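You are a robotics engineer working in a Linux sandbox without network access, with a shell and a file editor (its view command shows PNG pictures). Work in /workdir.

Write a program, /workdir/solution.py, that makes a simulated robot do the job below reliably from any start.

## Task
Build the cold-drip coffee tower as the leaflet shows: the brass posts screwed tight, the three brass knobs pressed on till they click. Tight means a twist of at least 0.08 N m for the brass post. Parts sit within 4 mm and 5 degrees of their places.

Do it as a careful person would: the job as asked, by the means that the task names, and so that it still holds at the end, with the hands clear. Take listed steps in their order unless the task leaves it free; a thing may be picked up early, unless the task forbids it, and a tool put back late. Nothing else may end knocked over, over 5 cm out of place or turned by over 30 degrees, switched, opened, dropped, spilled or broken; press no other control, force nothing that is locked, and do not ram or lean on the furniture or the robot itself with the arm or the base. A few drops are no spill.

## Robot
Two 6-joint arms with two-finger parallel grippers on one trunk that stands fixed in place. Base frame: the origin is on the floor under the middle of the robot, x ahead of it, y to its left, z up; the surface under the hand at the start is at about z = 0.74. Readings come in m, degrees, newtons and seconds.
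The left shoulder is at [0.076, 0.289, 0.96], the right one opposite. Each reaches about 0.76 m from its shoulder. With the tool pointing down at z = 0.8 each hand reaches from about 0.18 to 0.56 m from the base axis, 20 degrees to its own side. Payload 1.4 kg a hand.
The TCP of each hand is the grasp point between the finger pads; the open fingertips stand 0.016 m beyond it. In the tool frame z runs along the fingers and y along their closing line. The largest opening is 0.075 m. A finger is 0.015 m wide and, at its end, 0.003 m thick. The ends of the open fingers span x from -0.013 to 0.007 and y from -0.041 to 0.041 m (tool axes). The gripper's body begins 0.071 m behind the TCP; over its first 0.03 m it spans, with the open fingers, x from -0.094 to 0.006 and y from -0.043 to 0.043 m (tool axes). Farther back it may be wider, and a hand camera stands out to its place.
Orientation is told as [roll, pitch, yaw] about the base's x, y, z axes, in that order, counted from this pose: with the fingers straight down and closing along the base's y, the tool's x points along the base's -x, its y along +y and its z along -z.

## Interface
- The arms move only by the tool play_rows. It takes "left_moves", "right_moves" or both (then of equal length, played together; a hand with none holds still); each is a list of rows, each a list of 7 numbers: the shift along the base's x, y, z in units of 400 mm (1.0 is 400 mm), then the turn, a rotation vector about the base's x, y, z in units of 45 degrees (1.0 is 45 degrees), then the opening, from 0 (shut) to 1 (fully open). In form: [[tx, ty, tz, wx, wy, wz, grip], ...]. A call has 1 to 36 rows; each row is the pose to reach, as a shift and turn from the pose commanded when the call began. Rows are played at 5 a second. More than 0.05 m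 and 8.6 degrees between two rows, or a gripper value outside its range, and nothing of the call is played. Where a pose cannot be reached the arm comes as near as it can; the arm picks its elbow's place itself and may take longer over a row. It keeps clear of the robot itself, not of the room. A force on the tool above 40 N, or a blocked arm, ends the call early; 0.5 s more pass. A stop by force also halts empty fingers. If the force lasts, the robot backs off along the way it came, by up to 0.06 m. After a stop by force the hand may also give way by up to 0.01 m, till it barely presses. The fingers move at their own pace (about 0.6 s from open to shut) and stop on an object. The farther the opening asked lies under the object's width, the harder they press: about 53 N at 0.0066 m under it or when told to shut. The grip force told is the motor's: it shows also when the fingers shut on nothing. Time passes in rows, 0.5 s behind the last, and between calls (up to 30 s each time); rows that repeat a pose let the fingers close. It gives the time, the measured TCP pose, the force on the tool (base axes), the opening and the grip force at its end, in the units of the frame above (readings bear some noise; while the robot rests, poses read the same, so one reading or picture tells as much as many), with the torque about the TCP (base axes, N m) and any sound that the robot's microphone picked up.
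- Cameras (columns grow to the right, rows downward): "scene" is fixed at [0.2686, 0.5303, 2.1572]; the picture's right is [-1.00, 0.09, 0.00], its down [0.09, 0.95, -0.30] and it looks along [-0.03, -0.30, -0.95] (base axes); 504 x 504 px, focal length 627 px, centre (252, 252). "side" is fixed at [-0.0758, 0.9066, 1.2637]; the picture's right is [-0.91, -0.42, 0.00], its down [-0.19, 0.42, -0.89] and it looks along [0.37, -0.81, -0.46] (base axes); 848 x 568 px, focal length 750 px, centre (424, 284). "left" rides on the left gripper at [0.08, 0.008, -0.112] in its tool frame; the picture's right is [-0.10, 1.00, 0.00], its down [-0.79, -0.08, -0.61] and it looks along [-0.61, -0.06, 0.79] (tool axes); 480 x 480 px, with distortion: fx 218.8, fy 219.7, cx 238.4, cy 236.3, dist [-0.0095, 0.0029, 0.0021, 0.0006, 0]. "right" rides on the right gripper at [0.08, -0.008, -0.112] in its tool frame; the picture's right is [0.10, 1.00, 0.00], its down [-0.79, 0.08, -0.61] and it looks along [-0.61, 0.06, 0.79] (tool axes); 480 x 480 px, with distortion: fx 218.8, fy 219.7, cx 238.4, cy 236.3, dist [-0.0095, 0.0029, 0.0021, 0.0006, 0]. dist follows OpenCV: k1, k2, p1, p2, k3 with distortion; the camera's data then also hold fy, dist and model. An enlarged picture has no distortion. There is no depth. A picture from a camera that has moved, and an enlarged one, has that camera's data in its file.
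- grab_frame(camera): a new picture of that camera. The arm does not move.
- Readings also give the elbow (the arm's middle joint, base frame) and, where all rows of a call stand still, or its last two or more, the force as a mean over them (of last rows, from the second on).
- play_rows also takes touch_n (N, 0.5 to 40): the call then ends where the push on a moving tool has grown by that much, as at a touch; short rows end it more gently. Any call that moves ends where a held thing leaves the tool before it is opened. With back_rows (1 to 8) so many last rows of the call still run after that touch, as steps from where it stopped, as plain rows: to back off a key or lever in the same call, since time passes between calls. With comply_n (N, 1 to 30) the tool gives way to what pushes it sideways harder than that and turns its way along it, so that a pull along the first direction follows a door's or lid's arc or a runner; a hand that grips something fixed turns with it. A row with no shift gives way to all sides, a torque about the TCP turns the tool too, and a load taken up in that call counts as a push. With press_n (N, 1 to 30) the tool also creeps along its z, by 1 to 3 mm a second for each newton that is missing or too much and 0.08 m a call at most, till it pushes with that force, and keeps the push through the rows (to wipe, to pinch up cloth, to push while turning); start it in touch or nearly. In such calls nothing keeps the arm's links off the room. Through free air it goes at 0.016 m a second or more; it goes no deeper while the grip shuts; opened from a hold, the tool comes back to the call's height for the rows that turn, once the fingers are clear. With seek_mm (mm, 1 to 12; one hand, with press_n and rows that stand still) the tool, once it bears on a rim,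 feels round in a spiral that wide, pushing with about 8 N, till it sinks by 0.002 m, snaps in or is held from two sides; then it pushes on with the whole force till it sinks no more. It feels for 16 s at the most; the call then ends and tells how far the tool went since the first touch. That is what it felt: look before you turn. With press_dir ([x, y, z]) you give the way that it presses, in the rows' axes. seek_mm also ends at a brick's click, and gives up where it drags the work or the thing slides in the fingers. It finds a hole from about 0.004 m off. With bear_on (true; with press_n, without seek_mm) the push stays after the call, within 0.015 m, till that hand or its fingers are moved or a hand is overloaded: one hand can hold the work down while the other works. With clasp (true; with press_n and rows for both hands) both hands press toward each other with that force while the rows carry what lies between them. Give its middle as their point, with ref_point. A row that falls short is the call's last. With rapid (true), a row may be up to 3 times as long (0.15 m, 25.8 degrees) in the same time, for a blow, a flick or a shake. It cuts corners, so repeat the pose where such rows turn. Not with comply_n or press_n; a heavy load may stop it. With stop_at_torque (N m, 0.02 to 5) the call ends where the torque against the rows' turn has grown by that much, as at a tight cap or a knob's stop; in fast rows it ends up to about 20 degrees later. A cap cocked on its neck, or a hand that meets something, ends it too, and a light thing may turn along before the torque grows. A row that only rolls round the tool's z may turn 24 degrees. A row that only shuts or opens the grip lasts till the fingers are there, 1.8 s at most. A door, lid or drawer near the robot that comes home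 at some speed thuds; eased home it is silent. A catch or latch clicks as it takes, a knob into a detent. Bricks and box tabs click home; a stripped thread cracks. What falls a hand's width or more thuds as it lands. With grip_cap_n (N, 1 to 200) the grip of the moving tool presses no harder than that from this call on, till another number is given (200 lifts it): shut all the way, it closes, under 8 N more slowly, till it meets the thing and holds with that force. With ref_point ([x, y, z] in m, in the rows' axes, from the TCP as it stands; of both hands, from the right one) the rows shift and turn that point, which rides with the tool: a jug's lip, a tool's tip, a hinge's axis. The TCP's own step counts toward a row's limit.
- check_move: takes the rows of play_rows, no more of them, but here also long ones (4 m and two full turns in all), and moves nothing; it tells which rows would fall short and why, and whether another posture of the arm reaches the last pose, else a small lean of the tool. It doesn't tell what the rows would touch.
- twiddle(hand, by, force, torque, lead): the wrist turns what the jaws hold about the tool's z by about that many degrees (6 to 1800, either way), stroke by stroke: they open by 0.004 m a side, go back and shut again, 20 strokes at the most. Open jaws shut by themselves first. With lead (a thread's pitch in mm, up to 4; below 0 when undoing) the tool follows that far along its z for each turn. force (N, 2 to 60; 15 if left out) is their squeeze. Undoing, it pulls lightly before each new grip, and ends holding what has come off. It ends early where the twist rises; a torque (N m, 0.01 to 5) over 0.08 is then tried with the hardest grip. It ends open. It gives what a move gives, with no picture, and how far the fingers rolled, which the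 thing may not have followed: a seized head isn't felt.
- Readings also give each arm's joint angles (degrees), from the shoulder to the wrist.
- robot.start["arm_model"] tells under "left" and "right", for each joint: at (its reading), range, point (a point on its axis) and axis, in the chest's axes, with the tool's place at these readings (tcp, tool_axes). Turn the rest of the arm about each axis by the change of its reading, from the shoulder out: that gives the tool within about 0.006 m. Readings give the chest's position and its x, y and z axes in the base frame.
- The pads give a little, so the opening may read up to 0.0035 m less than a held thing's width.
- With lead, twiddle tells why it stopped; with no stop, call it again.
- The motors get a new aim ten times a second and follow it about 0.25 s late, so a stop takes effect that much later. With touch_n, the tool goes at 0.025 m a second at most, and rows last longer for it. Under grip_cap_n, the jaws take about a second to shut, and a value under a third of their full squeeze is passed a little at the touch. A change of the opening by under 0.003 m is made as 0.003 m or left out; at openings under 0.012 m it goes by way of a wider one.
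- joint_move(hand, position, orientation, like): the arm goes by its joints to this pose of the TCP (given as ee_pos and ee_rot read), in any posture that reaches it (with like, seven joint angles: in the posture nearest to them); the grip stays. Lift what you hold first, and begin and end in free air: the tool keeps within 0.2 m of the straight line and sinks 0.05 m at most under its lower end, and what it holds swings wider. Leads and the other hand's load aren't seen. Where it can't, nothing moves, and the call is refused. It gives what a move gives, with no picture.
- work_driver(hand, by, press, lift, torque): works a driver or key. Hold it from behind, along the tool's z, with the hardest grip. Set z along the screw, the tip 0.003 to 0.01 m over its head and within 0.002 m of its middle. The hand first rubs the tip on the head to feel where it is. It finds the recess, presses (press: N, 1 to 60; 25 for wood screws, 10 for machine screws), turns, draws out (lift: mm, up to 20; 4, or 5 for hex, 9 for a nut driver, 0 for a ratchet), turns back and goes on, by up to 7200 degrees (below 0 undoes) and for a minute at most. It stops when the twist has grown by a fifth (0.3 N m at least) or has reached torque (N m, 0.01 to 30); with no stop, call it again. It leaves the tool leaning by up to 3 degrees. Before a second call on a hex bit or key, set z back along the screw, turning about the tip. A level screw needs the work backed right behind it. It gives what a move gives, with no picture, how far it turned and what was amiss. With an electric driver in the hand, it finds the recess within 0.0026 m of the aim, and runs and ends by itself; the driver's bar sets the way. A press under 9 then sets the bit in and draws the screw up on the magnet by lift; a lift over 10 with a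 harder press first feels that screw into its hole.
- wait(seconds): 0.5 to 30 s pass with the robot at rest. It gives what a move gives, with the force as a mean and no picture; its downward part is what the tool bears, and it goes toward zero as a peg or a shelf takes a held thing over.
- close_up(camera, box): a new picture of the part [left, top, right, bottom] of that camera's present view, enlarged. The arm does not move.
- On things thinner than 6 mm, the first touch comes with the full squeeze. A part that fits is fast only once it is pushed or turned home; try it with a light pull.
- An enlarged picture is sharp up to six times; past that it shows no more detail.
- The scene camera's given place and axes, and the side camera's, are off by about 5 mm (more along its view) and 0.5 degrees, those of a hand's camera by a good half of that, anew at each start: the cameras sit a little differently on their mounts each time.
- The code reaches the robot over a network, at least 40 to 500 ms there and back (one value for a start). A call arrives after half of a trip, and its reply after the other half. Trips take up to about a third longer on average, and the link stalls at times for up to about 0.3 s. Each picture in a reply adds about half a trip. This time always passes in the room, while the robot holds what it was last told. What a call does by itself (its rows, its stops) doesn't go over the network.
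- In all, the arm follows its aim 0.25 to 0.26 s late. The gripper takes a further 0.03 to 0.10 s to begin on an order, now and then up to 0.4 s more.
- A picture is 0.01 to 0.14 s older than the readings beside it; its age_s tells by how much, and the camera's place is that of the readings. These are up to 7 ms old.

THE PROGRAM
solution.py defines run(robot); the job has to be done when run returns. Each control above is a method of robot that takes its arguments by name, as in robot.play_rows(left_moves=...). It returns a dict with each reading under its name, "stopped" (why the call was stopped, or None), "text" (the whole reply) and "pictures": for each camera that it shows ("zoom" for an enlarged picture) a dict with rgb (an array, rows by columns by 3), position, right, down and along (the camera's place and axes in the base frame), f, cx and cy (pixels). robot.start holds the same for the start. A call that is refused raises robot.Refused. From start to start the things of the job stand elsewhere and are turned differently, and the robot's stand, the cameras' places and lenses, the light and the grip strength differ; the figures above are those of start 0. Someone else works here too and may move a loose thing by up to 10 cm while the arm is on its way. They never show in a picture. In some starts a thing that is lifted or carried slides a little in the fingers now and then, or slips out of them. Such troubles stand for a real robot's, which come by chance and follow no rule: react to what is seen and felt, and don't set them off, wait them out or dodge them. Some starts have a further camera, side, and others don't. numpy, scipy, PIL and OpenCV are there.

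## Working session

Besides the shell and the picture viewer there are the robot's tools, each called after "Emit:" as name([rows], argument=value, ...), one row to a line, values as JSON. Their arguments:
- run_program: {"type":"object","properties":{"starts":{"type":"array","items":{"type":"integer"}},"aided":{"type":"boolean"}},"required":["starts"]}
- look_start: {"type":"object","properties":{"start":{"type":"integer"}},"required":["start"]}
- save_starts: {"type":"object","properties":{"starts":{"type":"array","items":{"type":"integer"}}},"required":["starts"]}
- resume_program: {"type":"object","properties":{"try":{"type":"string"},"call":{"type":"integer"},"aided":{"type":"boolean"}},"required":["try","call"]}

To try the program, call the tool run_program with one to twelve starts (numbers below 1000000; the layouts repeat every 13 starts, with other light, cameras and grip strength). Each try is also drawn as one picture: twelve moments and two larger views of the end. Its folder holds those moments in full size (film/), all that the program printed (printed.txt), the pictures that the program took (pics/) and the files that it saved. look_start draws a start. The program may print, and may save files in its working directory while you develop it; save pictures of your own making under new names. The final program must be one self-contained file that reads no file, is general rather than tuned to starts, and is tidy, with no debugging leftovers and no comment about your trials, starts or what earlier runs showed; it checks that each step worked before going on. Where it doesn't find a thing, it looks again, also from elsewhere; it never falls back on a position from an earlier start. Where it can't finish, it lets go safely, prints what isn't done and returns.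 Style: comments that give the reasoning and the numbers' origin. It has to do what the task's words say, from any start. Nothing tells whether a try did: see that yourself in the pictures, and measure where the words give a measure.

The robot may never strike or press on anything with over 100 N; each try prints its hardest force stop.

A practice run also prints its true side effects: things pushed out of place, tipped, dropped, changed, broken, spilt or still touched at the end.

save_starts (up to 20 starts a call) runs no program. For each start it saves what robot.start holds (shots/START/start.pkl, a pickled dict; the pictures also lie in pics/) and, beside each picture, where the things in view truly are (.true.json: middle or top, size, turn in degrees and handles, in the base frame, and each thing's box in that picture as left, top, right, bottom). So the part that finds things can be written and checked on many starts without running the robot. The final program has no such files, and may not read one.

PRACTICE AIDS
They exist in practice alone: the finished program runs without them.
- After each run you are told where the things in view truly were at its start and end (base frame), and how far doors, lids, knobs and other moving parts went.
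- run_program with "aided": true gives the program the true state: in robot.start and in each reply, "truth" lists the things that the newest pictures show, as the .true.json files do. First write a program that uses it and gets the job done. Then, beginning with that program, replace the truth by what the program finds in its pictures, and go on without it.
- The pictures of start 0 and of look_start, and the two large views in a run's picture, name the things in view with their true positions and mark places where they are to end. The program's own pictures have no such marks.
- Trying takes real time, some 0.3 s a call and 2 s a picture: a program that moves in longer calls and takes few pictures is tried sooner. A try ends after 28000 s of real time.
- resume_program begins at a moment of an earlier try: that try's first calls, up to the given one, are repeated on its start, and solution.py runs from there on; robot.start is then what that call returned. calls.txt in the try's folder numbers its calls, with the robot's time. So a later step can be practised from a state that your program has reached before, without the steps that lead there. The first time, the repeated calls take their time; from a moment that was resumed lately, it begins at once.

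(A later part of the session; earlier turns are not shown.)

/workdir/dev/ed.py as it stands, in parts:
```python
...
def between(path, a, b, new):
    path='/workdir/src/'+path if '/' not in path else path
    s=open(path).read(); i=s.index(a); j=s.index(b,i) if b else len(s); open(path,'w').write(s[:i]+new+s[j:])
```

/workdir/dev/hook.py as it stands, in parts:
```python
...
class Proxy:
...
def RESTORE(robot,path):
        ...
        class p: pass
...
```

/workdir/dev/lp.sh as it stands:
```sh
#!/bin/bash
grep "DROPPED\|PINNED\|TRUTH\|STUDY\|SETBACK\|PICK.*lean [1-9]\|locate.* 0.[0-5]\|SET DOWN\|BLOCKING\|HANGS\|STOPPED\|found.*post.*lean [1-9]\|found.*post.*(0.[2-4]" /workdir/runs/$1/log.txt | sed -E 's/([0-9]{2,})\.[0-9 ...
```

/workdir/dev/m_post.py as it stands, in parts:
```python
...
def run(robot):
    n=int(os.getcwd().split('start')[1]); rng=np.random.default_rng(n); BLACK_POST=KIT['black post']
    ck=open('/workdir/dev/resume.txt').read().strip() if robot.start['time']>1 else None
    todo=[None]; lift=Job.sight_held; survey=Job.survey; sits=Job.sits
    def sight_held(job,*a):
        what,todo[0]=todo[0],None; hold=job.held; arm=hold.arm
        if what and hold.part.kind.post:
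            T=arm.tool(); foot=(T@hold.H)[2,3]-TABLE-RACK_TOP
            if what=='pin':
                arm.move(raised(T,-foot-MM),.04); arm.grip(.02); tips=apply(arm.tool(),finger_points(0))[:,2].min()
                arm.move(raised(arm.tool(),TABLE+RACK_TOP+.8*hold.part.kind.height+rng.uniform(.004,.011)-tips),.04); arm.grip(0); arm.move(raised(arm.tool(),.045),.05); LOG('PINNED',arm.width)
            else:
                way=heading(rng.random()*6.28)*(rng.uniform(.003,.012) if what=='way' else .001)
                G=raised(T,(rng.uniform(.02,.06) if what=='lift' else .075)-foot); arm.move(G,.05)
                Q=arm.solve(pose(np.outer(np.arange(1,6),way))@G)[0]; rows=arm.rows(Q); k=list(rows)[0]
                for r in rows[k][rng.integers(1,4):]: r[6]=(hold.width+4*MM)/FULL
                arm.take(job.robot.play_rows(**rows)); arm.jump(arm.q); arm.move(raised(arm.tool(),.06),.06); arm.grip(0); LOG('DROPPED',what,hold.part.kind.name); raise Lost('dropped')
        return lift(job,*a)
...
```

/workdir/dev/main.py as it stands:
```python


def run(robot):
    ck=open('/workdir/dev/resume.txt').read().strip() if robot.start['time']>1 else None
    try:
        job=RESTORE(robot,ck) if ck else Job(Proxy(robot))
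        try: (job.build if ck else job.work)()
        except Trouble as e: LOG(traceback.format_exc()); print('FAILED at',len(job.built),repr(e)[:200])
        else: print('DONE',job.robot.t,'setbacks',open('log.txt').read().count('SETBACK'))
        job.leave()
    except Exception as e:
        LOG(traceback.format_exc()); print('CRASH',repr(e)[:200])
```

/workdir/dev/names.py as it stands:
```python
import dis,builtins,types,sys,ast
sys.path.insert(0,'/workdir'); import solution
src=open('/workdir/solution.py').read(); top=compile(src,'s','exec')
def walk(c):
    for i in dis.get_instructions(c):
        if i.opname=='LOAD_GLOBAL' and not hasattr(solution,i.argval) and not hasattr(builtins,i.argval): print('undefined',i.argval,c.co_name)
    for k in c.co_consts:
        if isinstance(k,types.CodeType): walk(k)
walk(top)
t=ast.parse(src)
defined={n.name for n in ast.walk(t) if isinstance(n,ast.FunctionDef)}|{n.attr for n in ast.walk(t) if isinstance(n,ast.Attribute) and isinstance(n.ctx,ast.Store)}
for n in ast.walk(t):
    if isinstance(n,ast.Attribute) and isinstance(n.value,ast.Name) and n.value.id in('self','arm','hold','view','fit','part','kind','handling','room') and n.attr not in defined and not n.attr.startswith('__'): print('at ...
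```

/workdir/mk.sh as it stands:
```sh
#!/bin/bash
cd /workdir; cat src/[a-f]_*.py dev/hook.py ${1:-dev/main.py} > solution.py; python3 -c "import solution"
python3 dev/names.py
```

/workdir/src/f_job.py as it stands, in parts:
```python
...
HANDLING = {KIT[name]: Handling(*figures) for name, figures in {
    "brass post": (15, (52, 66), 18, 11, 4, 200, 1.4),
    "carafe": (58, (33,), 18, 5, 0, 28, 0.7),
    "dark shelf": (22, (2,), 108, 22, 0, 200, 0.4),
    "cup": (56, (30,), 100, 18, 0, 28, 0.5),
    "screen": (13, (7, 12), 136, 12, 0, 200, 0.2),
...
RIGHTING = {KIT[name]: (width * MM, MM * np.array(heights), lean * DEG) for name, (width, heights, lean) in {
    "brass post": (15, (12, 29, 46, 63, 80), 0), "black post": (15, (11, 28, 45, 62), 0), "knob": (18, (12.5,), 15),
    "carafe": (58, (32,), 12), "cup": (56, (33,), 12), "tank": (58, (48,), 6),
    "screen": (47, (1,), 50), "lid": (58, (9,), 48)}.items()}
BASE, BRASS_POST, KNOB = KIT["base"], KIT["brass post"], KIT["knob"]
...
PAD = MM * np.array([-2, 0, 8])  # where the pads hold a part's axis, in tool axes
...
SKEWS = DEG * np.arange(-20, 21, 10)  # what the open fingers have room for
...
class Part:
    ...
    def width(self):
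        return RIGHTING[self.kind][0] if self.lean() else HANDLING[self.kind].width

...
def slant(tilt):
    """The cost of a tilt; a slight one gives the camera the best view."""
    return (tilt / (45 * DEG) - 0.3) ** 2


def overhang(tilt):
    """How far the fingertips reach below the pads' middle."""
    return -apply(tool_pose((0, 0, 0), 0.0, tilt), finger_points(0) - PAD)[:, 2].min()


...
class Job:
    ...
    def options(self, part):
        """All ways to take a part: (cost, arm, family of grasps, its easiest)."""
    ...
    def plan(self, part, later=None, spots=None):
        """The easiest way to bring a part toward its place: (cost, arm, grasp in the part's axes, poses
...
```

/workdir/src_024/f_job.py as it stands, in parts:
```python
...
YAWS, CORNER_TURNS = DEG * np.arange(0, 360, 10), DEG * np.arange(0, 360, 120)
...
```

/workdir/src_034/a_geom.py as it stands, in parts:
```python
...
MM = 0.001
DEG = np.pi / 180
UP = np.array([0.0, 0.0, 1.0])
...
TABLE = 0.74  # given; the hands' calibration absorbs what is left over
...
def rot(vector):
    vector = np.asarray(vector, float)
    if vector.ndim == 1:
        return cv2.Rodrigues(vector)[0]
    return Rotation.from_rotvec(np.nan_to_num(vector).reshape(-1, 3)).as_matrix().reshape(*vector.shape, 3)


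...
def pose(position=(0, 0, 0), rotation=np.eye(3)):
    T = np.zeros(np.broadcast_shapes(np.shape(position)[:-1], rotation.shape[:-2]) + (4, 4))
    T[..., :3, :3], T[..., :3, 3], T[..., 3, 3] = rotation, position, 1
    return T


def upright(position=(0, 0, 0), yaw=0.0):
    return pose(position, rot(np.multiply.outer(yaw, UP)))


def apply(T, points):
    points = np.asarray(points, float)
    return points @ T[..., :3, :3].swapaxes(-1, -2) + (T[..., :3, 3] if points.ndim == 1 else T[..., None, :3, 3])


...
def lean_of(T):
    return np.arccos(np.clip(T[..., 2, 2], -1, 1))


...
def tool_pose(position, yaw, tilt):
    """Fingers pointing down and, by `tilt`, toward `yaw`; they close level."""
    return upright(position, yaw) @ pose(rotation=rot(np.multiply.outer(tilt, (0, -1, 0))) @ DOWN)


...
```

```bash
cd /workdir; sed -n 60,148p src/e_room.py
```

```text
            wood |= seen & (likeness(tint, BARE) > 0.3)
            pale |= seen & (tint[..., 1] < -0.06) & (tint[..., 2] < -0.1)
    for x, y, _ in places:
        pale &= (grid[..., 0] > x) | (abs(grid[..., 1] - y) > 0.12)
    mask = cv2.medianBlur(cv2.resize(np.uint8(pale & ~wood), CELLS[::-1], interpolation=cv2.INTER_NEAREST), 7)
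    _, labels, sizes, _ = cv2.connectedComponentsWithStats(mask)
    mask &= sizes[labels, cv2.CC_STAT_WIDTH] > 0.16 / CELL  # wider than any part
    mask = np.maximum.accumulate(mask, axis=0)  # what lies behind them is avoided, too
    mask = cv2.morphologyEx(mask, cv2.MORPH_OPEN, disc(0.04))
    # The leaflet's drawings of wooden parts leave notches up to 0.22 m wide.
    mask = cv2.dilate(cv2.morphologyEx(mask, cv2.MORPH_CLOSE, np.ones((1, 131))), disc(4 * MM))
    return TABLE + np.minimum(4 * CELL * cv2.distanceTransform(mask, cv2.DIST_L2, 3), 0.29)


class Room:
    """How high things stand at each spot, and how far an arm keeps from them."""

    def __init__(self, ground, things):
        self.heights = heights = ground.astype(np.float32)
        grid = cell_points()
        for kind, T in things:
            reach = kind.radius + kind.height * np.sin(lean_of(T)) + CELL
            window = tuple(slice(a, b + 1) for a, b in zip(cell(T[:3, 3] - reach), cell(T[:3, 3] + reach)))
            for planes in kind.bulk.solids:
                planes = planes @ inv(T)
                rise = np.where(abs(planes[:, 2]) < 1e-6, 1e-6, planes[:, 2])
                z = (CELL / 4 - grid[window][..., :2] @ planes[:, :2].T - planes[:, 3]) / rise
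                top, bottom = z[..., rise > 0].min(-1), z[..., rise < 0].max(-1)
                heights[window] = np.maximum(heights[window], np.where(top > bottom, top, 0))
        self.grown = np.stack([cv2.dilate(heights, disc(margin)) for margin in MARGINS])

    def gap(self, points, support=0.0):
        """The widest margin that all points keep from what is higher than `support`;
        below 0 if one is inside something."""
        heights = self.grown[(slice(None), *cell(points))]
        above = np.where(heights > support + 2 * MM, points[..., 2] - heights, 1).min(-1)
        count = (np.moveaxis(above, 0, -1) > MARGINS).sum(-1)
        return np.where(count, MARGINS[count - 1], np.minimum(above[0], -MM))

    def clearance(self, arm, q, opening, support=0.0, load=np.zeros((0, 3))):
        """The gap for the arm at q; only the fingers may come close to `support`."""
        T, (_, axes, p) = arm.tool(q), arm.chain(q)
        motor = p[..., 4, :] + 0.02 * arm.axes[4].sum() * axes[..., 4, :]
        links = np.stack([motor, p[..., 3, :], (2 * p[..., 3, :] + p[..., 2, :]) / 3], -2)
        links = (links[..., None, :] + 0.05 * BALL).reshape(*q.shape[:-1], -1, 3)
        return np.minimum(self.gap(apply(T, finger_points(opening)), support),
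                          self.gap(np.concatenate([apply(T, np.vstack([HAND, load])), links], -2)))

    def ease(self, arm, tools, rise, opening, support):
        """The cost of working at these tool poses and up to `rise` above them:
        about 1 for an awkward pose, infinite for an impossible one."""
        q, slack = arm.solve(tools)
        slack = np.minimum(slack, arm.solve(raised(tools, rise))[1])
        cost, fit = np.full(slack.shape, np.inf), slack > 1.5 * DEG
        if fit.any():
            q = q[fit]
            gap = self.clearance(arm, q, opening, support)
            # The robot refuses poses at which the hand, as read, is within 10 to 20 mm of its platform.
            read = apply(arm.chain(q)[0], np.vstack([finger_points(opening), HAND]))
            near = np.maximum(0.022 - norm(np.maximum(abs(read) - PLATFORM, 0), axis=-1).min(-1), 0)
            cost[fit] = (np.where(gap > 0, (6 * MM / (abs(gap) + MM)) ** 2, np.inf) + (near / (5 * MM)) ** 2
                         + np.exp(1 - slack[fit] / (7 * DEG)) + 0.15 * norm((q - NEUTRAL)[:, 4:], axis=1) ** 2
                         + 8 * sum(abs(q - barred).max(-1) < 12 * DEG for barred in arm.barred))
        return cost

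    def route(self, arm, goal, opening, load):
        """Joint angles to pass on the way to `goal`: the shortest way that keeps
        30 mm clear, over poses above and behind both ends; else the clearest."""
        def gap(a, b):
            count = 3 + int(abs(b - a).max() / (1.5 * DEG))
            return self.clearance(arm, np.linspace(a, b, count), opening, load=load).min()

        def exits(q):
            T = arm.tool(q)
            inward = -heading(arm.bearing(T[:3, 3]))
            shifts = [dz * UP + dr * inward for dz in (0.03, 0.06, 0.1, 0.15, 0.22) for dr in (0, 0.05, 0.11, 0.2)]
            options, slack = arm.solve(pose(shifts) @ T)
            own = gap(q, q)
            options = [(o, gap(q, o)) for o in options[slack > 0]]
            # Leaving an end costs nothing as long as the way is no tighter than the end itself.
            return [(q, 1.0)] + [(o, 1.0 if g >= min(own, 15 * MM) else g) for o, g in options]

        ways = [(a, b, min(ga, gb)) for (a, ga), (b, gb) in product(exits(arm.q), exits(goal))]
        ways.sort(key=lambda way: norm(np.diff([arm.q, way[0], way[1], goal], axis=0), axis=1).sum())
        best, widest = None, -np.inf
        for a, b, ends in ways:
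            if ends > widest and min(gap(a, a), gap(b, b)) > widest and (found := min(ends, gap(a, b))) > widest:
                best, widest = [a, b, goal], found
        return best, widest
```

```bash
cd /workdir; python3 - <<'E'
exec(open('dev/ed.py').read())
between('f_job.py','''        # The fingers close level, 2.5 mm over''','''

class Hold:''','''        # The fingers close level and across its axis, or nearly.
        ways = YAWS if T[2, 2] < -0.9 else np.arctan2(T[1, 2], T[0, 2]) + np.r_[SKEWS, SKEWS + np.pi]
        # A steep post is taken as high up as a standing one, or its top would meet the gripper's body.
        heights = HANDLING[kind].tips + 8 * MM if kind.post and T[2, 2] > 0.5 else RIGHTING[kind][1]
        found = []
        for (x, y, z), lever in zip(apply(T, np.outer(heights, UP)), heights - heights.mean()):
            # The tips keep 2.5 mm from the table, also once the part is laid flat.
            floor = max(apply(T, kind.hull)[:, 2].min(), z - self.width() / 2) + 2.5 * MM
            found += [(slant(tilt) + (lever / 0.035) ** 2,
                       inv(T) @ tool_pose((x, y, max(z, floor + overhang(tilt))), half, tilt) @ pose(-PAD))
                      for tilt in WIDE_TILTS for half in np.split(ways, 2)]
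        return found
''')
E
python3 - <<'E'
exec(open('/workdir/dev/lib.py').read())
for f in ('cks8_901',):
    job=RESTORE(None,f'runs/034_start62/{f}.pkl'); kind=BRASS_POST
    part=min((p for p in job.loose if p.kind is kind),key=lambda p:norm(p.T[:2,3]-(.51,.22)))
    R=upright(yaw=-91*DEG)@pose(rotation=rot((0,101*DEG,0))); part.T=pose((.509,.218,.752))@R@inv(kind.centre)
    t0=time.time(); o=job.options(part); good=[x for x in o if x[0]<np.inf]; print(f,len(o),len(good),min(x[0] for x in o),time.time()-t0)
    t0=time.time(); c,arm,g,poses=job.plan(part); print(c,arm and arm.side,None if poses is None else lean_of(poses[0])/DEG,time.time()-t0)
    print([(round(x[0],1),round(apply(x[3],PAD)[2]*1e3),round(np.arcsin(-(part.T@x[3])[2,0])/DEG)) for x in good])
E
```

```text
cks8_901 560 81 0.6951530059012825 1.7751965522766113
9.059850085866172 left 90.0 7.162551641464233
[(10.5, 11, 15), (5.8, 28, -35), (5.6, 28, -30), (5.4, 28, -25), (5.2, 28, -20), (5.0, 28, -15), (2.4, 28, -10), (2.3, 28, -5), (2.2, 28, 0), (5.3, 28, 5), (5.8, 28, 5), (4.7, 28, 10), (7.2, 28, 10), (4.6, 28, 15), (2.7, 28, 20), (6.5, 28, 20), (2.8, 28, 25), (6.9, 28, 25), (2.9, 28, 30), (5.1, 28, 30), (5.0, 28, 35), (3.1, 28, 40), (3.3, 28, 45), (6.8, 45, -35), (2.8, 45, -30), (2.6, 45, -25), (2.4, 45, -20), (1.4, 45, -15), (1.3, 45, -10), (2.1, 45, -5), (2.0, 45, 0), (2.0, 45, 5), (5.2, 45, 10), (3.4, 45, 10), (1.5, 45, 15), (2.5, 45, 15), (0.7, 45, 20), (2.9, 45, 20), (0.8, 45, 25), (3.5, 45, 25), (0.9, 45, 30), (4.8, 45, 30), (1.0, 45, 35), (4.9, 45, 35), (1.2, 45, 40), (1.7, 45, 45), (5.8, 62, -35), (5.6, 62, -30), (1.7, 62, -25), (1.5, 62, -20), (1.4, 62, -15), (1.5, 62, -10), (1.5, 62, -5), (1.2, 62, 0), (2.3, 62, 5), (2.7, 62, 10), (3.0, 62, 15), (2.9, 62, 20), (3.8, 62, 20), (1.2, 62, 25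), (5.6, 62, 25), (1.1, 62, 30), (1.1, 62, 35), (1.2, 62, 40), (1.8, 62, 45), (7.7, 62, 50), (3.7, 79, -30), (2.4, 79, -25), (2.1, 79, -20), (2.1, 79, -15), (2.0, 79, -10), (2.0, 79, -5), (2.2, 79, 0), (3.1, 79, 5), (3.6, 79, 10), (3.6, 79, 15), (8.2, 79, 20), (3.8, 79, 30), (1.9, 79, 35), (1.9, 79, 40), (4.6, 79, 45)]
```

```bash
cd /workdir; python3 - <<'E'
s=open('dev/m_post.py').read()
s=s.replace("if what and hold.part.kind.post:","if what and hold.part.kind.post and not hold.lean and (what!='pin' or hold.part.T[2,3]>TABLE+.007):")
s=s.replace("rng=np.random.default_rng(n)","rng=np.random.default_rng(n+1000)")
open('dev/m_post.py','w').write(s)
E
./mk.sh dev/m_post.py
```

```text
attr? fit any 1131
```

Emit:
run_program(starts=[52,53,54,55,56,58,59,60,62,63], aided=true)

```text
start 52: the program ran to its end; ended at 2238 s after 1430 calls; force stops 0; side effects: none; picture: runs/035_start52/film.png
truly, at the start (base frame, m): tower base middle [0.308, -0.094, 0.754], turned 64.0 degrees; black post middle [0.188, 0.302, 0.799], turned -92.0 degrees; black post middle [0.186, 0.25, 0.799], turned -92.0 degrees; black post middle [0.185, 0.198, 0.799], turned -92.0 degrees; dark shelf middle [0.37, 0.17, 0.745], turned -176.0 degrees; pale shelf middle [0.286, 0.441, 0.745], turned 53.0 degrees; glass carafe middle [0.236, -0.331, 0.774], turned 2.0 degrees; grounds cup middle [0.45, -0.286, 0.764], turned -176.0 degrees; drip screen middle [0.197, 0.055, 0.75], turned 93.0 degrees; blue water tank middle [0.406, -0.392, 0.779], turned -61.0 degrees; tank lid middle [0.333, -0.257, 0.755], turned -114.0 degrees; brass post middle [0.244, 0.301, 0.81], turned -92.0 degrees; brass knob middle [0.33, 0.051, 0.75], turned 123.0 degrees; brass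 post middle [0.242, 0.249, 0.81], turned -92.0 degrees; brass knob middle [0.187, -0.199, 0.75], turned -114.0 degrees; brass post middle [0.241, 0.197, 0.81], turned -92.0 degrees
truly, at the end (base frame, m): tower base middle [0.308, -0.093, 0.754], turned 64.0 degrees; black post middle [0.187, 0.302, 0.799], turned -92.0 degrees; black post middle [0.186, 0.25, 0.799], turned -92.0 degrees; black post middle [0.185, 0.199, 0.799], turned -92.0 degrees; dark shelf middle [0.375, 0.169, 0.745], turned -177.0 degrees; pale shelf middle [0.286, 0.441, 0.745], turned 53.0 degrees; glass carafe middle [0.236, -0.331, 0.774], turned 2.0 degrees; grounds cup middle [0.45, -0.286, 0.764], turned -176.0 degrees; drip screen middle [0.197, 0.055, 0.75], turned 93.0 degrees; blue water tank middle [0.406, -0.392, 0.779], turned -61.0 degrees; tank lid middle [0.333, -0.257, 0.755], turned -114.0 degrees; brass post middle [0.371, -0.066, 0.818], turned 173.0 degrees; brass knob middle [0.33, 0.051, 0.75], turned 123.0 degrees; brass post middle [0.326, -0.16, 0.818], turned 172.0 degrees; brass knob middle [0.187, -0.199, 0.75], turned -114.0 degrees; brass post middle [0.305, 0.237, 0.748], turned -18.0 degrees
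Setback: dropped.
Setback: the brass post is not where it was.
Setback: dropped.
Setback: no grasp of the brass post suits both its places.
Setback: no grasp of the brass post suits both its places.
Setback: no grasp of the brass post suits both its places.
Setback: no grasp of the brass post suits both its places.
Setback: no grasp of the brass post suits both its places.
Setback: no grasp of the brass post suits both its places.
Setback: the knob is not where it was.
Setback: no grasp of the brass post suits both its places.
Setback: no grasp of the brass post suits both its places.
Setback: no grasp of the brass post suits both its places.
Setback: no grasp of the brass post suits both its places.
Setback: no grasp of the brass post suits both its places.
lift way pin FAIL Lost('no grasp of the brass post suits both its places')

start 53: the program ran to its end; ended at 1933 s after 1275 calls; force stops 0; side effects: none; picture: runs/035_start53/film.png
truly, at the start (base frame, m): tower base middle [0.403, 0.066, 0.754], turned 22.0 degrees; black post middle [0.394, 0.329, 0.799], turned -96.0 degrees; black post middle [0.389, 0.277, 0.799], turned -96.0 degrees; black post middle [0.384, 0.225, 0.799], turned -96.0 degrees; dark shelf middle [0.614, 0.216, 0.745], turned -69.0 degrees; pale shelf middle [0.636, 0.39, 0.745], turned -84.0 degrees; glass carafe middle [0.646, -0.049, 0.774], turned 85.0 degrees; grounds cup middle [0.553, -0.002, 0.764], turned -71.0 degrees; drip screen middle [0.486, -0.355, 0.75], turned 105.0 degrees; blue water tank middle [0.478, -0.152, 0.779], turned -49.0 degrees; tank lid middle [0.551, -0.264, 0.755], turned 121.0 degrees; brass post middle [0.45, 0.323, 0.81], turned -96.0 degrees; brass knob middle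 [0.658, -0.201, 0.75], turned 4.0 degrees; brass post middle [0.445, 0.272, 0.81], turned -96.0 degrees; brass knob middle [0.577, -0.073, 0.75], turned 61.0 degrees; brass post middle [0.44, 0.22, 0.81], turned -96.0 degrees
truly, at the end (base frame, m): tower base middle [0.404, 0.066, 0.754], turned 22.0 degrees; black post middle [0.394, 0.329, 0.799], turned -96.0 degrees; black post middle [0.389, 0.277, 0.799], turned -96.0 degrees; black post middle [0.384, 0.225, 0.799], turned -96.0 degrees; dark shelf middle [0.614, 0.216, 0.745], turned -69.0 degrees; pale shelf middle [0.636, 0.39, 0.745], turned -84.0 degrees; glass carafe middle [0.646, -0.049, 0.774], turned 85.0 degrees; grounds cup middle [0.553, -0.002, 0.764], turned -71.0 degrees; drip screen middle [0.486, -0.355, 0.75], turned 105.0 degrees; blue water tank middle [0.478, -0.152, 0.779], turned -49.0 degrees; tank lid middle [0.551, -0.264, 0.755], turned 121.0 degrees; brass post middle [0.469, 0.044, 0.818], turned -114.0 degrees; brass knob middle [0.658, -0.201, 0.75], turned 4.0 degrees; brass post middle [0.503, 0.277, 0.754], turned -79.0 degrees; brass knob middle [0.577, -0.073, 0.75], turned 61.0 degrees; brass post middle [0.386, 0.108, 0.818], turned -113.0 degrees
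Setback: dropped.
Setback: no grasp of the brass post suits both its places.
Setback: no grasp of the brass post suits both its places.
Setback: no grasp of the brass post suits both its places.
Setback: no grasp of the brass post suits both its places.
Setback: no grasp of the brass post suits both its places.
Setback: the brass post is not where it was.
Setback: no grasp of the brass post suits both its places.
Setback: no grasp of the brass post suits both its places.
Setback: no grasp of the brass post suits both its places.
Setback: no grasp of the brass post suits both its places.
Setback: no grasp of the brass post suits both its places.
Setback: no grasp of the brass post suits both its places.
pin lift way FAIL Lost('no grasp of the brass post suits both its places')

start 54: the program ran to its end; ended at 1118 s after 692 calls; force stops 0; side effects: none; picture: runs/035_start54/film.png
truly, at the start (base frame, m): tower base middle [0.434, -0.037, 0.754], turned 67.0 degrees; black post middle [0.346, 0.254, 0.799], turned -115.0 degrees; black post middle [0.324, 0.207, 0.799], turned -115.0 degrees; black post middle [0.302, 0.16, 0.799], turned -115.0 degrees; dark shelf middle [0.549, 0.176, 0.745], turned 171.0 degrees; pale shelf middle [0.534, 0.347, 0.745], turned 148.0 degrees; glass carafe middle [0.34, -0.352, 0.774], turned 107.0 degrees; grounds cup middle [0.477, -0.201, 0.764], turned -159.0 degrees; drip screen middle [0.344, -0.197, 0.75], turned 87.0 degrees; blue water tank middle [0.574, -0.249, 0.779], turned -180.0 degrees; tank lid middle [0.512, -0.378, 0.755], turned 84.0 degrees; brass post middle [0.397, 0.23, 0.81], turned -115.0 degrees; brass knob middle [0.582, -0.065, 0.75], turned -3.0 degrees; brass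 post middle [0.375, 0.183, 0.81], turned -115.0 degrees; brass knob middle [0.294, -0.086, 0.75], turned 71.0 degrees; brass post middle [0.352, 0.136, 0.81], turned -115.0 degrees
truly, at the end (base frame, m): tower base middle [0.434, -0.037, 0.754], turned 67.0 degrees; black post middle [0.357, 0.253, 0.799], turned -116.0 degrees; black post middle [0.323, 0.208, 0.799], turned -115.0 degrees; black post middle [0.3, 0.161, 0.799], turned -117.0 degrees; dark shelf middle [0.549, 0.176, 0.745], turned 171.0 degrees; pale shelf middle [0.534, 0.347, 0.745], turned 148.0 degrees; glass carafe middle [0.34, -0.352, 0.774], turned 107.0 degrees; grounds cup middle [0.477, -0.201, 0.764], turned -159.0 degrees; drip screen middle [0.344, -0.197, 0.75], turned 87.0 degrees; blue water tank middle [0.574, -0.249, 0.779], turned -180.0 degrees; tank lid middle [0.512, -0.378, 0.755], turned 84.0 degrees; brass post middle [0.455, -0.102, 0.818], turned -152.0 degrees; brass knob middle [0.582, -0.065, 0.75], turned -3.0 degrees; brass post middle [0.495, -0.006, 0.818], turned -129.0 degrees; brass knob middle [0.294, -0.086, 0.75], turned 71.0 degrees; brass post middle [0.392, -0.019, 0.818], turned 56.0 degrees
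Setback: dropped.
Setback: dropped.
lift way pin brass ok way lift black ok

start 55: the program ran to its end; ended at 3468 s after 2405 calls; force stops 0; side effects: tower high0 on the floor; picture: runs/035_start55/film.png
truly, at the start (base frame, m): tower base middle [0.494, 0.058, 0.754], turned -94.0 degrees; black post middle [0.421, 0.315, 0.799], turned -100.0 degrees; black post middle [0.413, 0.263, 0.799], turned -100.0 degrees; black post middle [0.404, 0.212, 0.799], turned -100.0 degrees; dark shelf middle [0.637, 0.236, 0.745], turned -80.0 degrees; pale shelf middle [0.62, 0.447, 0.745], turned -157.0 degrees; glass carafe middle [0.627, 0.011, 0.774], turned -62.0 degrees; grounds cup middle [0.486, -0.317, 0.764], turned 130.0 degrees; drip screen middle [0.624, -0.161, 0.75], turned 112.0 degrees; blue water tank middle [0.47, -0.182, 0.779], turned 97.0 degrees; tank lid middle [0.37, -0.273, 0.755], turned -81.0 degrees; brass post middle [0.477, 0.305, 0.81], turned -100.0 degrees; brass knob middle [0.498, -0.082, 0.75], turned -56.0 degrees; brass post middle [0.468, 0.254, 0.81], turned -100.0 degrees; brass knob middle [0.355, -0.024, 0.75], turned -52.0 degrees; brass post middle [0.459, 0.203, 0.81], turned -100.0 degrees
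truly, at the end (base frame, m): tower base middle [0.493, 0.058, 0.754], turned -93.0 degrees; black post middle [0.212, 0.276, 0.008], turned -112.0 degrees; black post middle [0.413, 0.263, 0.799], turned -100.0 degrees; black post middle [0.404, 0.212, 0.799], turned -96.0 degrees; dark shelf middle [0.637, 0.236, 0.745], turned -80.0 degrees; pale shelf middle [0.62, 0.447, 0.745], turned -157.0 degrees; glass carafe middle [0.627, 0.011, 0.774], turned -62.0 degrees; grounds cup middle [0.486, -0.317, 0.764], turned 130.0 degrees; drip screen middle [0.624, -0.161, 0.75], turned 112.0 degrees; blue water tank middle [0.47, -0.182, 0.779], turned 97.0 degrees; tank lid middle [0.37, -0.273, 0.755], turned -81.0 degrees; brass post middle [0.538, 0.056, 0.818], turned -122.0 degrees; brass knob middle [0.498, -0.082, 0.75], turned -56.0 degrees; brass post middle [0.451, 0.112, 0.818], turned 166.0 degrees; brass knob middle [0.355, -0.024, 0.75], turned -52.0 degrees; brass post middle [0.446, 0.008, 0.818], turned -85.0 degrees
Setback: dropped.
Setback: the brass post is not where it was.
Setback: dropped.
Setback: the brass post is not where it was.
Setback: the brass post is not where it was.
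Setback: the brass post is not where it was.
Setback: the brass post is not where it was.
Setback: the brass post is seen differently each time.
Setback: the brass post is not where it was.
Setback: the brass post is not where it was.
Setback: the brass post is not where it was.
Setback: the brass post is not where it was.
Setback: no grasp of the brass post suits both its places.
Setback: the brass post is not where it was.
Setback: the brass post is not where it was.
Setback: the brass post is not where it was.
Setback: the brass post is not where it was.
Setback: the brass post is not where it was.
Setback: the brass post is not where it was.
Setback: the brass post is not where it was.
Setback: no grasp of the brass post suits both its places.
Setback: the brass post is not where it was.
Setback: the black post is not where it was.
lift way pin brass ok way lift black ok

start 56: the program ran to its end; ended at 1192 s after 751 calls; force stops 0; side effects: none; picture: runs/035_start56/film.png
truly, at the start (base frame, m): tower base middle [0.41, -0.037, 0.754], turned 9.0 degrees; black post middle [0.385, 0.211, 0.799], turned -113.0 degrees; black post middle [0.365, 0.163, 0.799], turned -113.0 degrees; black post middle [0.345, 0.115, 0.799], turned -113.0 degrees; dark shelf middle [0.605, 0.134, 0.745], turned -74.0 degrees; pale shelf middle [0.598, 0.325, 0.745], turned 95.0 degrees; glass carafe middle [0.579, -0.439, 0.774], turned 22.0 degrees; grounds cup middle [0.484, -0.19, 0.764], turned -79.0 degrees; drip screen middle [0.612, -0.166, 0.75], turned 146.0 degrees; blue water tank middle [0.544, -0.289, 0.779], turned -135.0 degrees; tank lid middle [0.425, -0.291, 0.755], turned -19.0 degrees; brass post middle [0.437, 0.189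, 0.81], turned -113.0 degrees; brass knob middle [0.586, -0.027, 0.75], turned 61.0 degrees; brass post middle [0.417, 0.141, 0.81], turned -113.0 degrees; brass knob middle [0.452, -0.436, 0.75], turned 18.0 degrees; brass post middle [0.397, 0.093, 0.81], turned -113.0 degrees
truly, at the end (base frame, m): tower base middle [0.41, -0.038, 0.754], turned 10.0 degrees; black post middle [0.49, 0.072, 0.785], turned 89.0 degrees; black post middle [0.366, 0.162, 0.799], turned -109.0 degrees; black post middle [0.347, 0.114, 0.799], turned -109.0 degrees; dark shelf middle [0.605, 0.134, 0.745], turned -74.0 degrees; pale shelf middle [0.598, 0.325, 0.745], turned 95.0 degrees; glass carafe middle [0.579, -0.439, 0.774], turned 22.0 degrees; grounds cup middle [0.484, -0.19, 0.764], turned -79.0 degrees; drip screen middle [0.612, -0.166, 0.75], turned 146.0 degrees; blue water tank middle [0.544, -0.289, 0.779], turned -135.0 degrees; tank lid middle [0.425, -0.291, 0.755], turned -19.0 degrees; brass post middle [0.403, 0.007, 0.818], turned -122.0 degrees; brass knob middle [0.418, -0.209, 0.75], turned 21.0 degrees; brass post middle [0.469, -0.073, 0.818], turned -132.0 degrees; brass knob middle [0.452, -0.436, 0.75], turned 18.0 degrees; brass post middle [0.366, -0.091, 0.818], turned 30.0 degrees
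Setback: the brass post has slipped from the fingers.
Setback: dropped.
pin way lift brass ok way lift black ok

start 58: the program ran to its end; ended at 1437 s after 580 calls; force stops 0; side effects: none; picture: runs/035_start58/film.png
truly, at the start (base frame, m): tower base middle [0.375, -0.078, 0.754], turned 131.0 degrees; black post middle [0.267, 0.24, 0.799], turned -89.0 degrees; black post middle [0.268, 0.188, 0.799], turned -89.0 degrees; black post middle [0.27, 0.136, 0.799], turned -89.0 degrees; dark shelf middle [0.429, 0.194, 0.745], turned -84.0 degrees; pale shelf middle [0.479, 0.362, 0.745], turned 4.0 degrees; glass carafe middle [0.553, -0.186, 0.774], turned -82.0 degrees; grounds cup middle [0.519, -0.29, 0.764], turned 40.0 degrees; drip screen middle [0.526, -0.008, 0.75], turned -154.0 degrees; blue water tank middle [0.457, -0.414, 0.779], turned -23.0 degrees; tank lid middle [0.325, -0.329, 0.755], turned -68.0 degrees; brass post middle [0.323, 0.241, 0.81], turned -89.0 degrees; brass knob middle [0.403, 0.071, 0.75], turned -85.0 degrees; brass post middle [0.324, 0.189, 0.81], turned -89.0 degrees; brass knob middle [0.435, -0.305, 0.75], turned -13.0 degrees; brass post middle [0.326, 0.137, 0.81], turned -89.0 degrees
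truly, at the end (base frame, m): tower base middle [0.374, -0.078, 0.754], turned 131.0 degrees; black post middle [0.266, 0.24, 0.799], turned -88.0 degrees; black post middle [0.268, 0.188, 0.799], turned -88.0 degrees; black post middle [0.27, 0.136, 0.799], turned -88.0 degrees; dark shelf middle [0.429, 0.194, 0.745], turned -84.0 degrees; pale shelf middle [0.479, 0.362, 0.745], turned 4.0 degrees; glass carafe middle [0.553, -0.186, 0.774], turned -82.0 degrees; grounds cup middle [0.519, -0.29, 0.764], turned 40.0 degrees; drip screen middle [0.526, -0.008, 0.75], turned -154.0 degrees; blue water tank middle [0.457, -0.414, 0.779], turned -23.0 degrees; tank lid middle [0.325, -0.329, 0.755], turned -68.0 degrees; brass post middle [0.374, -0.009, 0.818], turned -129.0 degrees; brass knob middle [0.403, 0.071, 0.75], turned -85.0 degrees; brass post middle [0.442, -0.087, 0.818], turned -130.0 degrees; brass knob middle [0.435, -0.305, 0.75], turned -13.0 degrees; brass post middle [0.351, 0.209, 0.747], turned 1.0 degrees
Setback: dropped.
Setback: the brass post has slipped from the fingers.
Setback: the fingers did not get the brass post.
Setback: the fingers did not get the brass post.
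Setback: the fingers did not get the brass post.
Setback: the fingers did not get the brass post.
Setback: the fingers did not get the brass post.
Setback: the fingers did not get the brass post.
Setback: the fingers did not get the brass post.
Setback: the fingers did not get the brass post.
Setback: the fingers did not get the brass post.
Setback: the fingers did not get the brass post.
Setback: the fingers did not get the brass post.
Setback: the fingers did not get the brass post.
lift pin way FAIL Trouble('the fingers did not get the brass post')

start 59: the program ran to its end; ended at 2719 s after 1589 calls; force stops 0; side effects: none; picture: runs/035_start59/film.png
truly, at the start (base frame, m): tower base middle [0.378, -0.16, 0.754], turned 173.0 degrees; black post middle [0.295, 0.149, 0.799], turned -84.0 degrees; black post middle [0.3, 0.097, 0.799], turned -84.0 degrees; black post middle [0.305, 0.046, 0.799], turned -84.0 degrees; dark shelf middle [0.491, 0.043, 0.745], turned 89.0 degrees; pale shelf middle [0.507, 0.231, 0.745], turned 23.0 degrees; glass carafe middle [0.512, -0.108, 0.774], turned 89.0 degrees; grounds cup middle [0.274, -0.444, 0.764], turned 54.0 degrees; drip screen middle [0.474, -0.387, 0.75], turned -168.0 degrees; blue water tank middle [0.561, -0.212, 0.779], turned -157.0 degrees; tank lid middle [0.546, -0.477, 0.755], turned -11.0 degrees; brass post middle [0.35, 0.155, 0.81], turned -84.0 degrees; brass knob middle [0.351, -0.359, 0.75], turned 71.0 degrees; brass post middle [0.355, 0.103, 0.81], turned -84.0 degrees; brass knob middle [0.329, -0.007, 0.75], turned 136.0 degrees; brass post middle [0.36, 0.051, 0.81], turned -84.0 degrees
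truly, at the end (base frame, m): tower base middle [0.378, -0.159, 0.754], turned 172.0 degrees; black post middle [0.309, 0.159, 0.799], turned -85.0 degrees; black post middle [0.3, 0.096, 0.799], turned -91.0 degrees; black post middle [0.298, 0.028, 0.801], turned -59.0 degrees; dark shelf middle [0.493, 0.043, 0.745], turned 89.0 degrees; pale shelf middle [0.507, 0.231, 0.745], turned 23.0 degrees; glass carafe middle [0.512, -0.108, 0.774], turned 89.0 degrees; grounds cup middle [0.274, -0.444, 0.764], turned 54.0 degrees; drip screen middle [0.474, -0.387, 0.75], turned -168.0 degrees; blue water tank middle [0.561, -0.212, 0.779], turned -157.0 degrees; tank lid middle [0.546, -0.477, 0.755], turned -11.0 degrees; brass post middle [0.332, -0.108, 0.818], turned 39.0 degrees; brass knob middle [0.351, -0.359, 0.75], turned 71.0 degrees; brass post middle [0.435, -0.122, 0.818], turned -143.0 degrees; brass knob middle [0.329, -0.007, 0.75], turned 136.0 degrees; brass post middle [0.372, -0.204, 0.818], turned -140.0 degrees
Setback: dropped.
Setback: dropped.
Setback: the black post is not where it was.
Setback: the black post is not where it was.
Setback: the black post is not where it was.
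Setback: the black post is not where it was.
Setback: the black post is not where it was.
Setback: the black post is not where it was.
Setback: the black post is not where it was.
Setback: the black post is not where it was.
Setback: the black post is not where it was.
Setback: the black post is not where it was.
lift way pin brass ok way lift black ok

start 60: the program ran to its end; ended at 2213 s after 1267 calls; force stops 0; side effects: none; picture: runs/035_start60/film.png
truly, at the start (base frame, m): tower base middle [0.481, -0.019, 0.754], turned 4.0 degrees; black post middle [0.413, 0.307, 0.799], turned -81.0 degrees; black post middle [0.421, 0.255, 0.799], turned -81.0 degrees; black post middle [0.43, 0.204, 0.799], turned -81.0 degrees; dark shelf middle [0.609, 0.153, 0.745], turned -69.0 degrees; pale shelf middle [0.617, 0.375, 0.745], turned -116.0 degrees; glass carafe middle [0.652, -0.103, 0.774], turned -76.0 degrees; grounds cup middle [0.419, -0.228, 0.764], turned 70.0 degrees; drip screen middle [0.557, -0.163, 0.75], turned 172.0 degrees; blue water tank middle [0.641, -0.33, 0.779], turned -12.0 degrees; tank lid middle [0.575, -0.238, 0.755], turned -174.0 degrees; brass post middle [0.469, 0.315, 0.81], turned -81.0 degrees; brass knob middle [0.417, 0.133, 0.75], turned 173.0 degrees; brass post middle [0.477, 0.264, 0.81], turned -81.0 degrees; brass knob middle [0.452, -0.141, 0.75], turned -157.0 degrees; brass post middle [0.485, 0.213, 0.81], turned -81.0 degrees
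truly, at the end (base frame, m): tower base middle [0.482, -0.02, 0.754], turned 4.0 degrees; black post middle [0.413, 0.307, 0.799], turned -81.0 degrees; black post middle [0.421, 0.256, 0.799], turned -81.0 degrees; black post middle [0.429, 0.204, 0.799], turned -81.0 degrees; dark shelf middle [0.609, 0.153, 0.745], turned -69.0 degrees; pale shelf middle [0.617, 0.375, 0.745], turned -116.0 degrees; glass carafe middle [0.652, -0.103, 0.774], turned -76.0 degrees; grounds cup middle [0.419, -0.228, 0.764], turned 70.0 degrees; drip screen middle [0.557, -0.163, 0.75], turned 172.0 degrees; blue water tank middle [0.641, -0.33, 0.779], turned -12.0 degrees; tank lid middle [0.575, -0.238, 0.755], turned -174.0 degrees; brass post middle [0.55, 0.31, 0.748], turned -147.0 degrees; brass knob middle [0.417, 0.133, 0.75], turned 173.0 degrees; brass post middle [0.479, 0.025, 0.818], turned -118.0 degrees; brass knob middle [0.452, -0.141, 0.75], turned -157.0 degrees; brass post middle [0.536, -0.061, 0.818], turned -107.0 degrees
Setback: dropped.
Setback: the brass post is not where it was.
Setback: the brass post is not where it was.
Setback: no grasp of the brass post suits both its places.
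Setback: no grasp of the brass post suits both its places.
Setback: no grasp of the brass post suits both its places.
Setback: no grasp of the brass post suits both its places.
Setback: no grasp of the brass post suits both its places.
Setback: no grasp of the brass post suits both its places.
Setback: no grasp of the brass post suits both its places.
Setback: no grasp of the brass post suits both its places.
Setback: no grasp of the brass post suits both its places.
Setback: no grasp of the brass post suits both its places.
pin way lift FAIL Lost('no grasp of the brass post suits both its places')

start 62: the program ran to its end; ended at 1056 s after 678 calls; force stops 0; side effects: none; picture: runs/035_start62/film.png
truly, at the start (base frame, m): tower base middle [0.489, 0.122, 0.754], turned -5.0 degrees; black post middle [0.446, 0.414, 0.799], turned -95.0 degrees; black post middle [0.441, 0.362, 0.799], turned -95.0 degrees; black post middle [0.436, 0.311, 0.799], turned -95.0 degrees; dark shelf middle [0.673, 0.218, 0.745], turned -153.0 degrees; pale shelf middle [0.659, 0.444, 0.745], turned 66.0 degrees; glass carafe middle [0.657, -0.07, 0.774], turned -90.0 degrees; grounds cup middle [0.613, 0.07, 0.764], turned 175.0 degrees; drip screen middle [0.463, -0.091, 0.75], turned 166.0 degrees; blue water tank middle [0.464, -0.283, 0.779], turned -40.0 degrees; tank lid middle [0.562, -0.137, 0.755], turned 156.0 degrees; brass post middle [0.502, 0.409, 0.81], turned -95.0 degrees; brass knob middle [0.554, -0.244, 0.75], turned 20.0 degrees; brass post middle [0.497, 0.357, 0.81], turned -95.0 degrees; brass knob middle [0.468, -0.2, 0.75], turned -42.0 degrees; brass post middle [0.492, 0.305, 0.81], turned -95.0 degrees
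truly, at the end (base frame, m): tower base middle [0.489, 0.122, 0.754], turned -5.0 degrees; black post middle [0.446, 0.414, 0.799], turned -96.0 degrees; black post middle [0.44, 0.362, 0.799], turned -96.0 degrees; black post middle [0.566, -0.176, 0.785], turned -40.0 degrees; dark shelf middle [0.673, 0.218, 0.745], turned -153.0 degrees; pale shelf middle [0.659, 0.444, 0.745], turned 66.0 degrees; glass carafe middle [0.657, -0.07, 0.774], turned -90.0 degrees; grounds cup middle [0.613, 0.07, 0.764], turned 175.0 degrees; drip screen middle [0.473, -0.138, 0.751], turned 136.0 degrees; blue water tank middle [0.464, -0.283, 0.779], turned -40.0 degrees; tank lid middle [0.567, -0.084, 0.755], turned 156.0 degrees; brass post middle [0.493, 0.167, 0.818], turned -131.0 degrees; brass knob middle [0.554, -0.244, 0.75], turned 20.0 degrees; brass post middle [0.433, 0.082, 0.818], turned -122.0 degrees; brass knob middle [0.468, -0.2, 0.75], turned -42.0 degrees; brass post middle [0.536, 0.072, 0.818], turned -125.0 degrees
Setback: dropped.
pin lift way brass ok way lift black ok

start 63: the program ran to its end; ended at 2440 s after 1542 calls; force stops 0; side effects: tower high1 on the floor; picture: runs/035_start63/film.png
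truly, at the start (base frame, m): tower base middle [0.446, 0.15, 0.754], turned -95.0 degrees; black post middle [0.34, 0.398, 0.799], turned -91.0 degrees; black post middle [0.339, 0.346, 0.799], turned -91.0 degrees; black post middle [0.339, 0.294, 0.799], turned -91.0 degrees; dark shelf middle [0.564, 0.339, 0.745], turned -63.0 degrees; pale shelf middle [0.532, 0.567, 0.745], turned 27.0 degrees; glass carafe middle [0.401, 0.024, 0.774], turned -180.0 degrees; grounds cup middle [0.595, 0.01, 0.764], turned -18.0 degrees; drip screen middle [0.592, -0.086, 0.75], turned 34.0 degrees; blue water tank middle [0.544, -0.212, 0.779], turned -109.0 degrees; tank lid middle [0.431, -0.228, 0.755], turned 178.0 degrees; brass post middle [0.396, 0.397, 0.81], turned -91.0 degrees; brass knob middle [0.324, -0.033, 0.75], turned 71.0 degrees; brass post middle [0.395, 0.345, 0.81], turned -91.0 degrees; brass knob middle [0.335, 0.07, 0.75], turned -30.0 degrees; brass post middle [0.395, 0.293, 0.81], turned -91.0 degrees
truly, at the end (base frame, m): tower base middle [0.446, 0.15, 0.754], turned -95.0 degrees; black post middle [0.391, -0.107, 0.785], turned 45.0 degrees; black post middle [-0.801, 0.799, 0.008], turned -25.0 degrees; black post middle [0.409, 0.236, 0.748], turned 65.0 degrees; dark shelf middle [0.564, 0.339, 0.745], turned -63.0 degrees; pale shelf middle [0.532, 0.567, 0.745], turned 27.0 degrees; glass carafe middle [0.401, 0.024, 0.774], turned -180.0 degrees; grounds cup middle [0.595, 0.01, 0.764], turned -18.0 degrees; drip screen middle [0.592, -0.086, 0.75], turned 34.0 degrees; blue water tank middle [0.544, -0.212, 0.779], turned -109.0 degrees; tank lid middle [0.431, -0.228, 0.755], turned 178.0 degrees; brass post middle [0.405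, 0.205, 0.818], turned -106.0 degrees; brass knob middle [0.324, -0.033, 0.75], turned 72.0 degrees; brass post middle [0.491, 0.146, 0.818], turned -126.0 degrees; brass knob middle [0.335, 0.07, 0.75], turned -30.0 degrees; brass post middle [0.397, 0.102, 0.818], turned -70.0 degrees
Setback: dropped.
Setback: the brass post is not where it was.
Setback: no grasp of the black post suits both its places.
Setback: no grasp of the black post suits both its places.
Setback: no grasp of the black post suits both its places.
Setback: no grasp of the black post suits both its places.
Setback: the black post is not where it was.
Setback: the right arm did not get there: out of reach.
Setback: the right arm did not get there: out of reach.
Setback: the black post is not where it was.
Setback: the black post is not where it was.
Setback: the black post is not where it was.
Setback: the black post is not where it was.
Setback: the black post is not where it was.
way pin lift brass ok way lift FAIL Lost('the black post is not where it was')
```

```bash
cd /workdir; for s in 52 53 60; do echo "== $s"; W=76 dev/lp.sh 035_start$s | tr ';' '\n' | grep -v "locate\|Lost('dropped" | tail -12 | head -9 | tr '\n' ';' ; echo; done; echo == 58; grep -v "travel\|found" runs/035_start58/log.txt | tail -22 | head -14 | cut -c1-140
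```

```text
== 52
1264 Lost('no grasp of the BR ;1342 found BR [301 245 746] lean 89 yaw 72 [(0.86)];1342 found BK [182 200 799 ] lean 0 yaw 0 [(0.49)];1349 STUDY BR 0.69 [297 243 744] lean 90 yaw 72 ;1349 BLOCKING 7.6012268380918755 [('dark shelf', array([370, 192]))];1349 Lost('no grasp of the BR ;1420 found BR [295 256 763] lean 57 yaw 77 [(0.79)];1420 found BK [182 200 799 ] lean 0 yaw 0 [(0.47)];1427 STUDY BR 0.69 [296 244 745 ] lean 90 yaw 73 ;
== 53
1100 STUDY BR 0.65 [505 272 752] lean 101 yaw -0 ;1100 BLOCKING 10 [('dark shelf', array([604, 206]))];1100 Lost('no grasp of the BR ;1182 found BR [502 272 774] lean 59 yaw 2 [(0.77)];1189 STUDY BR 0.65 [505 272 752] lean 101 yaw -0 ;1189 BLOCKING 10 [('dark shelf', array([602, 207]))];1189 Lost('no grasp of the BR ;1265 found BR [502 272 774] lean 59 yaw 2 [(0.76)];1272 STUDY BR 0.69 [505 273 752 ] lean 101 yaw -0 ;
== 60
1095 STUDY BR 0.69 [536 310 745] lean 90 yaw -57 ;1095 BLOCKING 10 [('pale shelf', array([589, 385]))];1095 Lost('no grasp of the BR ;1174 found BR [539 312 741] lean 93 yaw -55 [(0.66)];1181 STUDY BR 0.69 [536 309 745] lean 90 yaw -57 ;1181 BLOCKING 10 [('pale shelf', array([587, 385]))];1181 Lost('no grasp of the BR ;1257 found BR [539 312 741] lean 93 yaw -55 [(0.65)];1264 STUDY BR 0.69 [536 310 745] lean 90 yaw -57 ;
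== 58
    job.persist(lambda: job.fit_part(BRASS_POST,at))
    ~~~~~~~~~~~^^^^^^^^^^^^^^^^^^^^^^^^^^^^^^^^^^^^^
  File "solution.py", line 2202, in persist
    raise trouble
  File "solution.py", line 2195, in persist
    return step()
  File "solution.py", line 2354, in <lambda>
    job.persist(lambda: job.fit_part(BRASS_POST,at))
                        ~~~~~~~~~~~~^^^^^^^^^^^^^^^
  File "solution.py", line 2149, in fit_part
    if not self.sits(self.bring(kind, at), at):
                     ~~~~~~~~~~^^^^^^^^^^
  File "solution.py", line 2121, in bring
    poses = self.pick(part)
```

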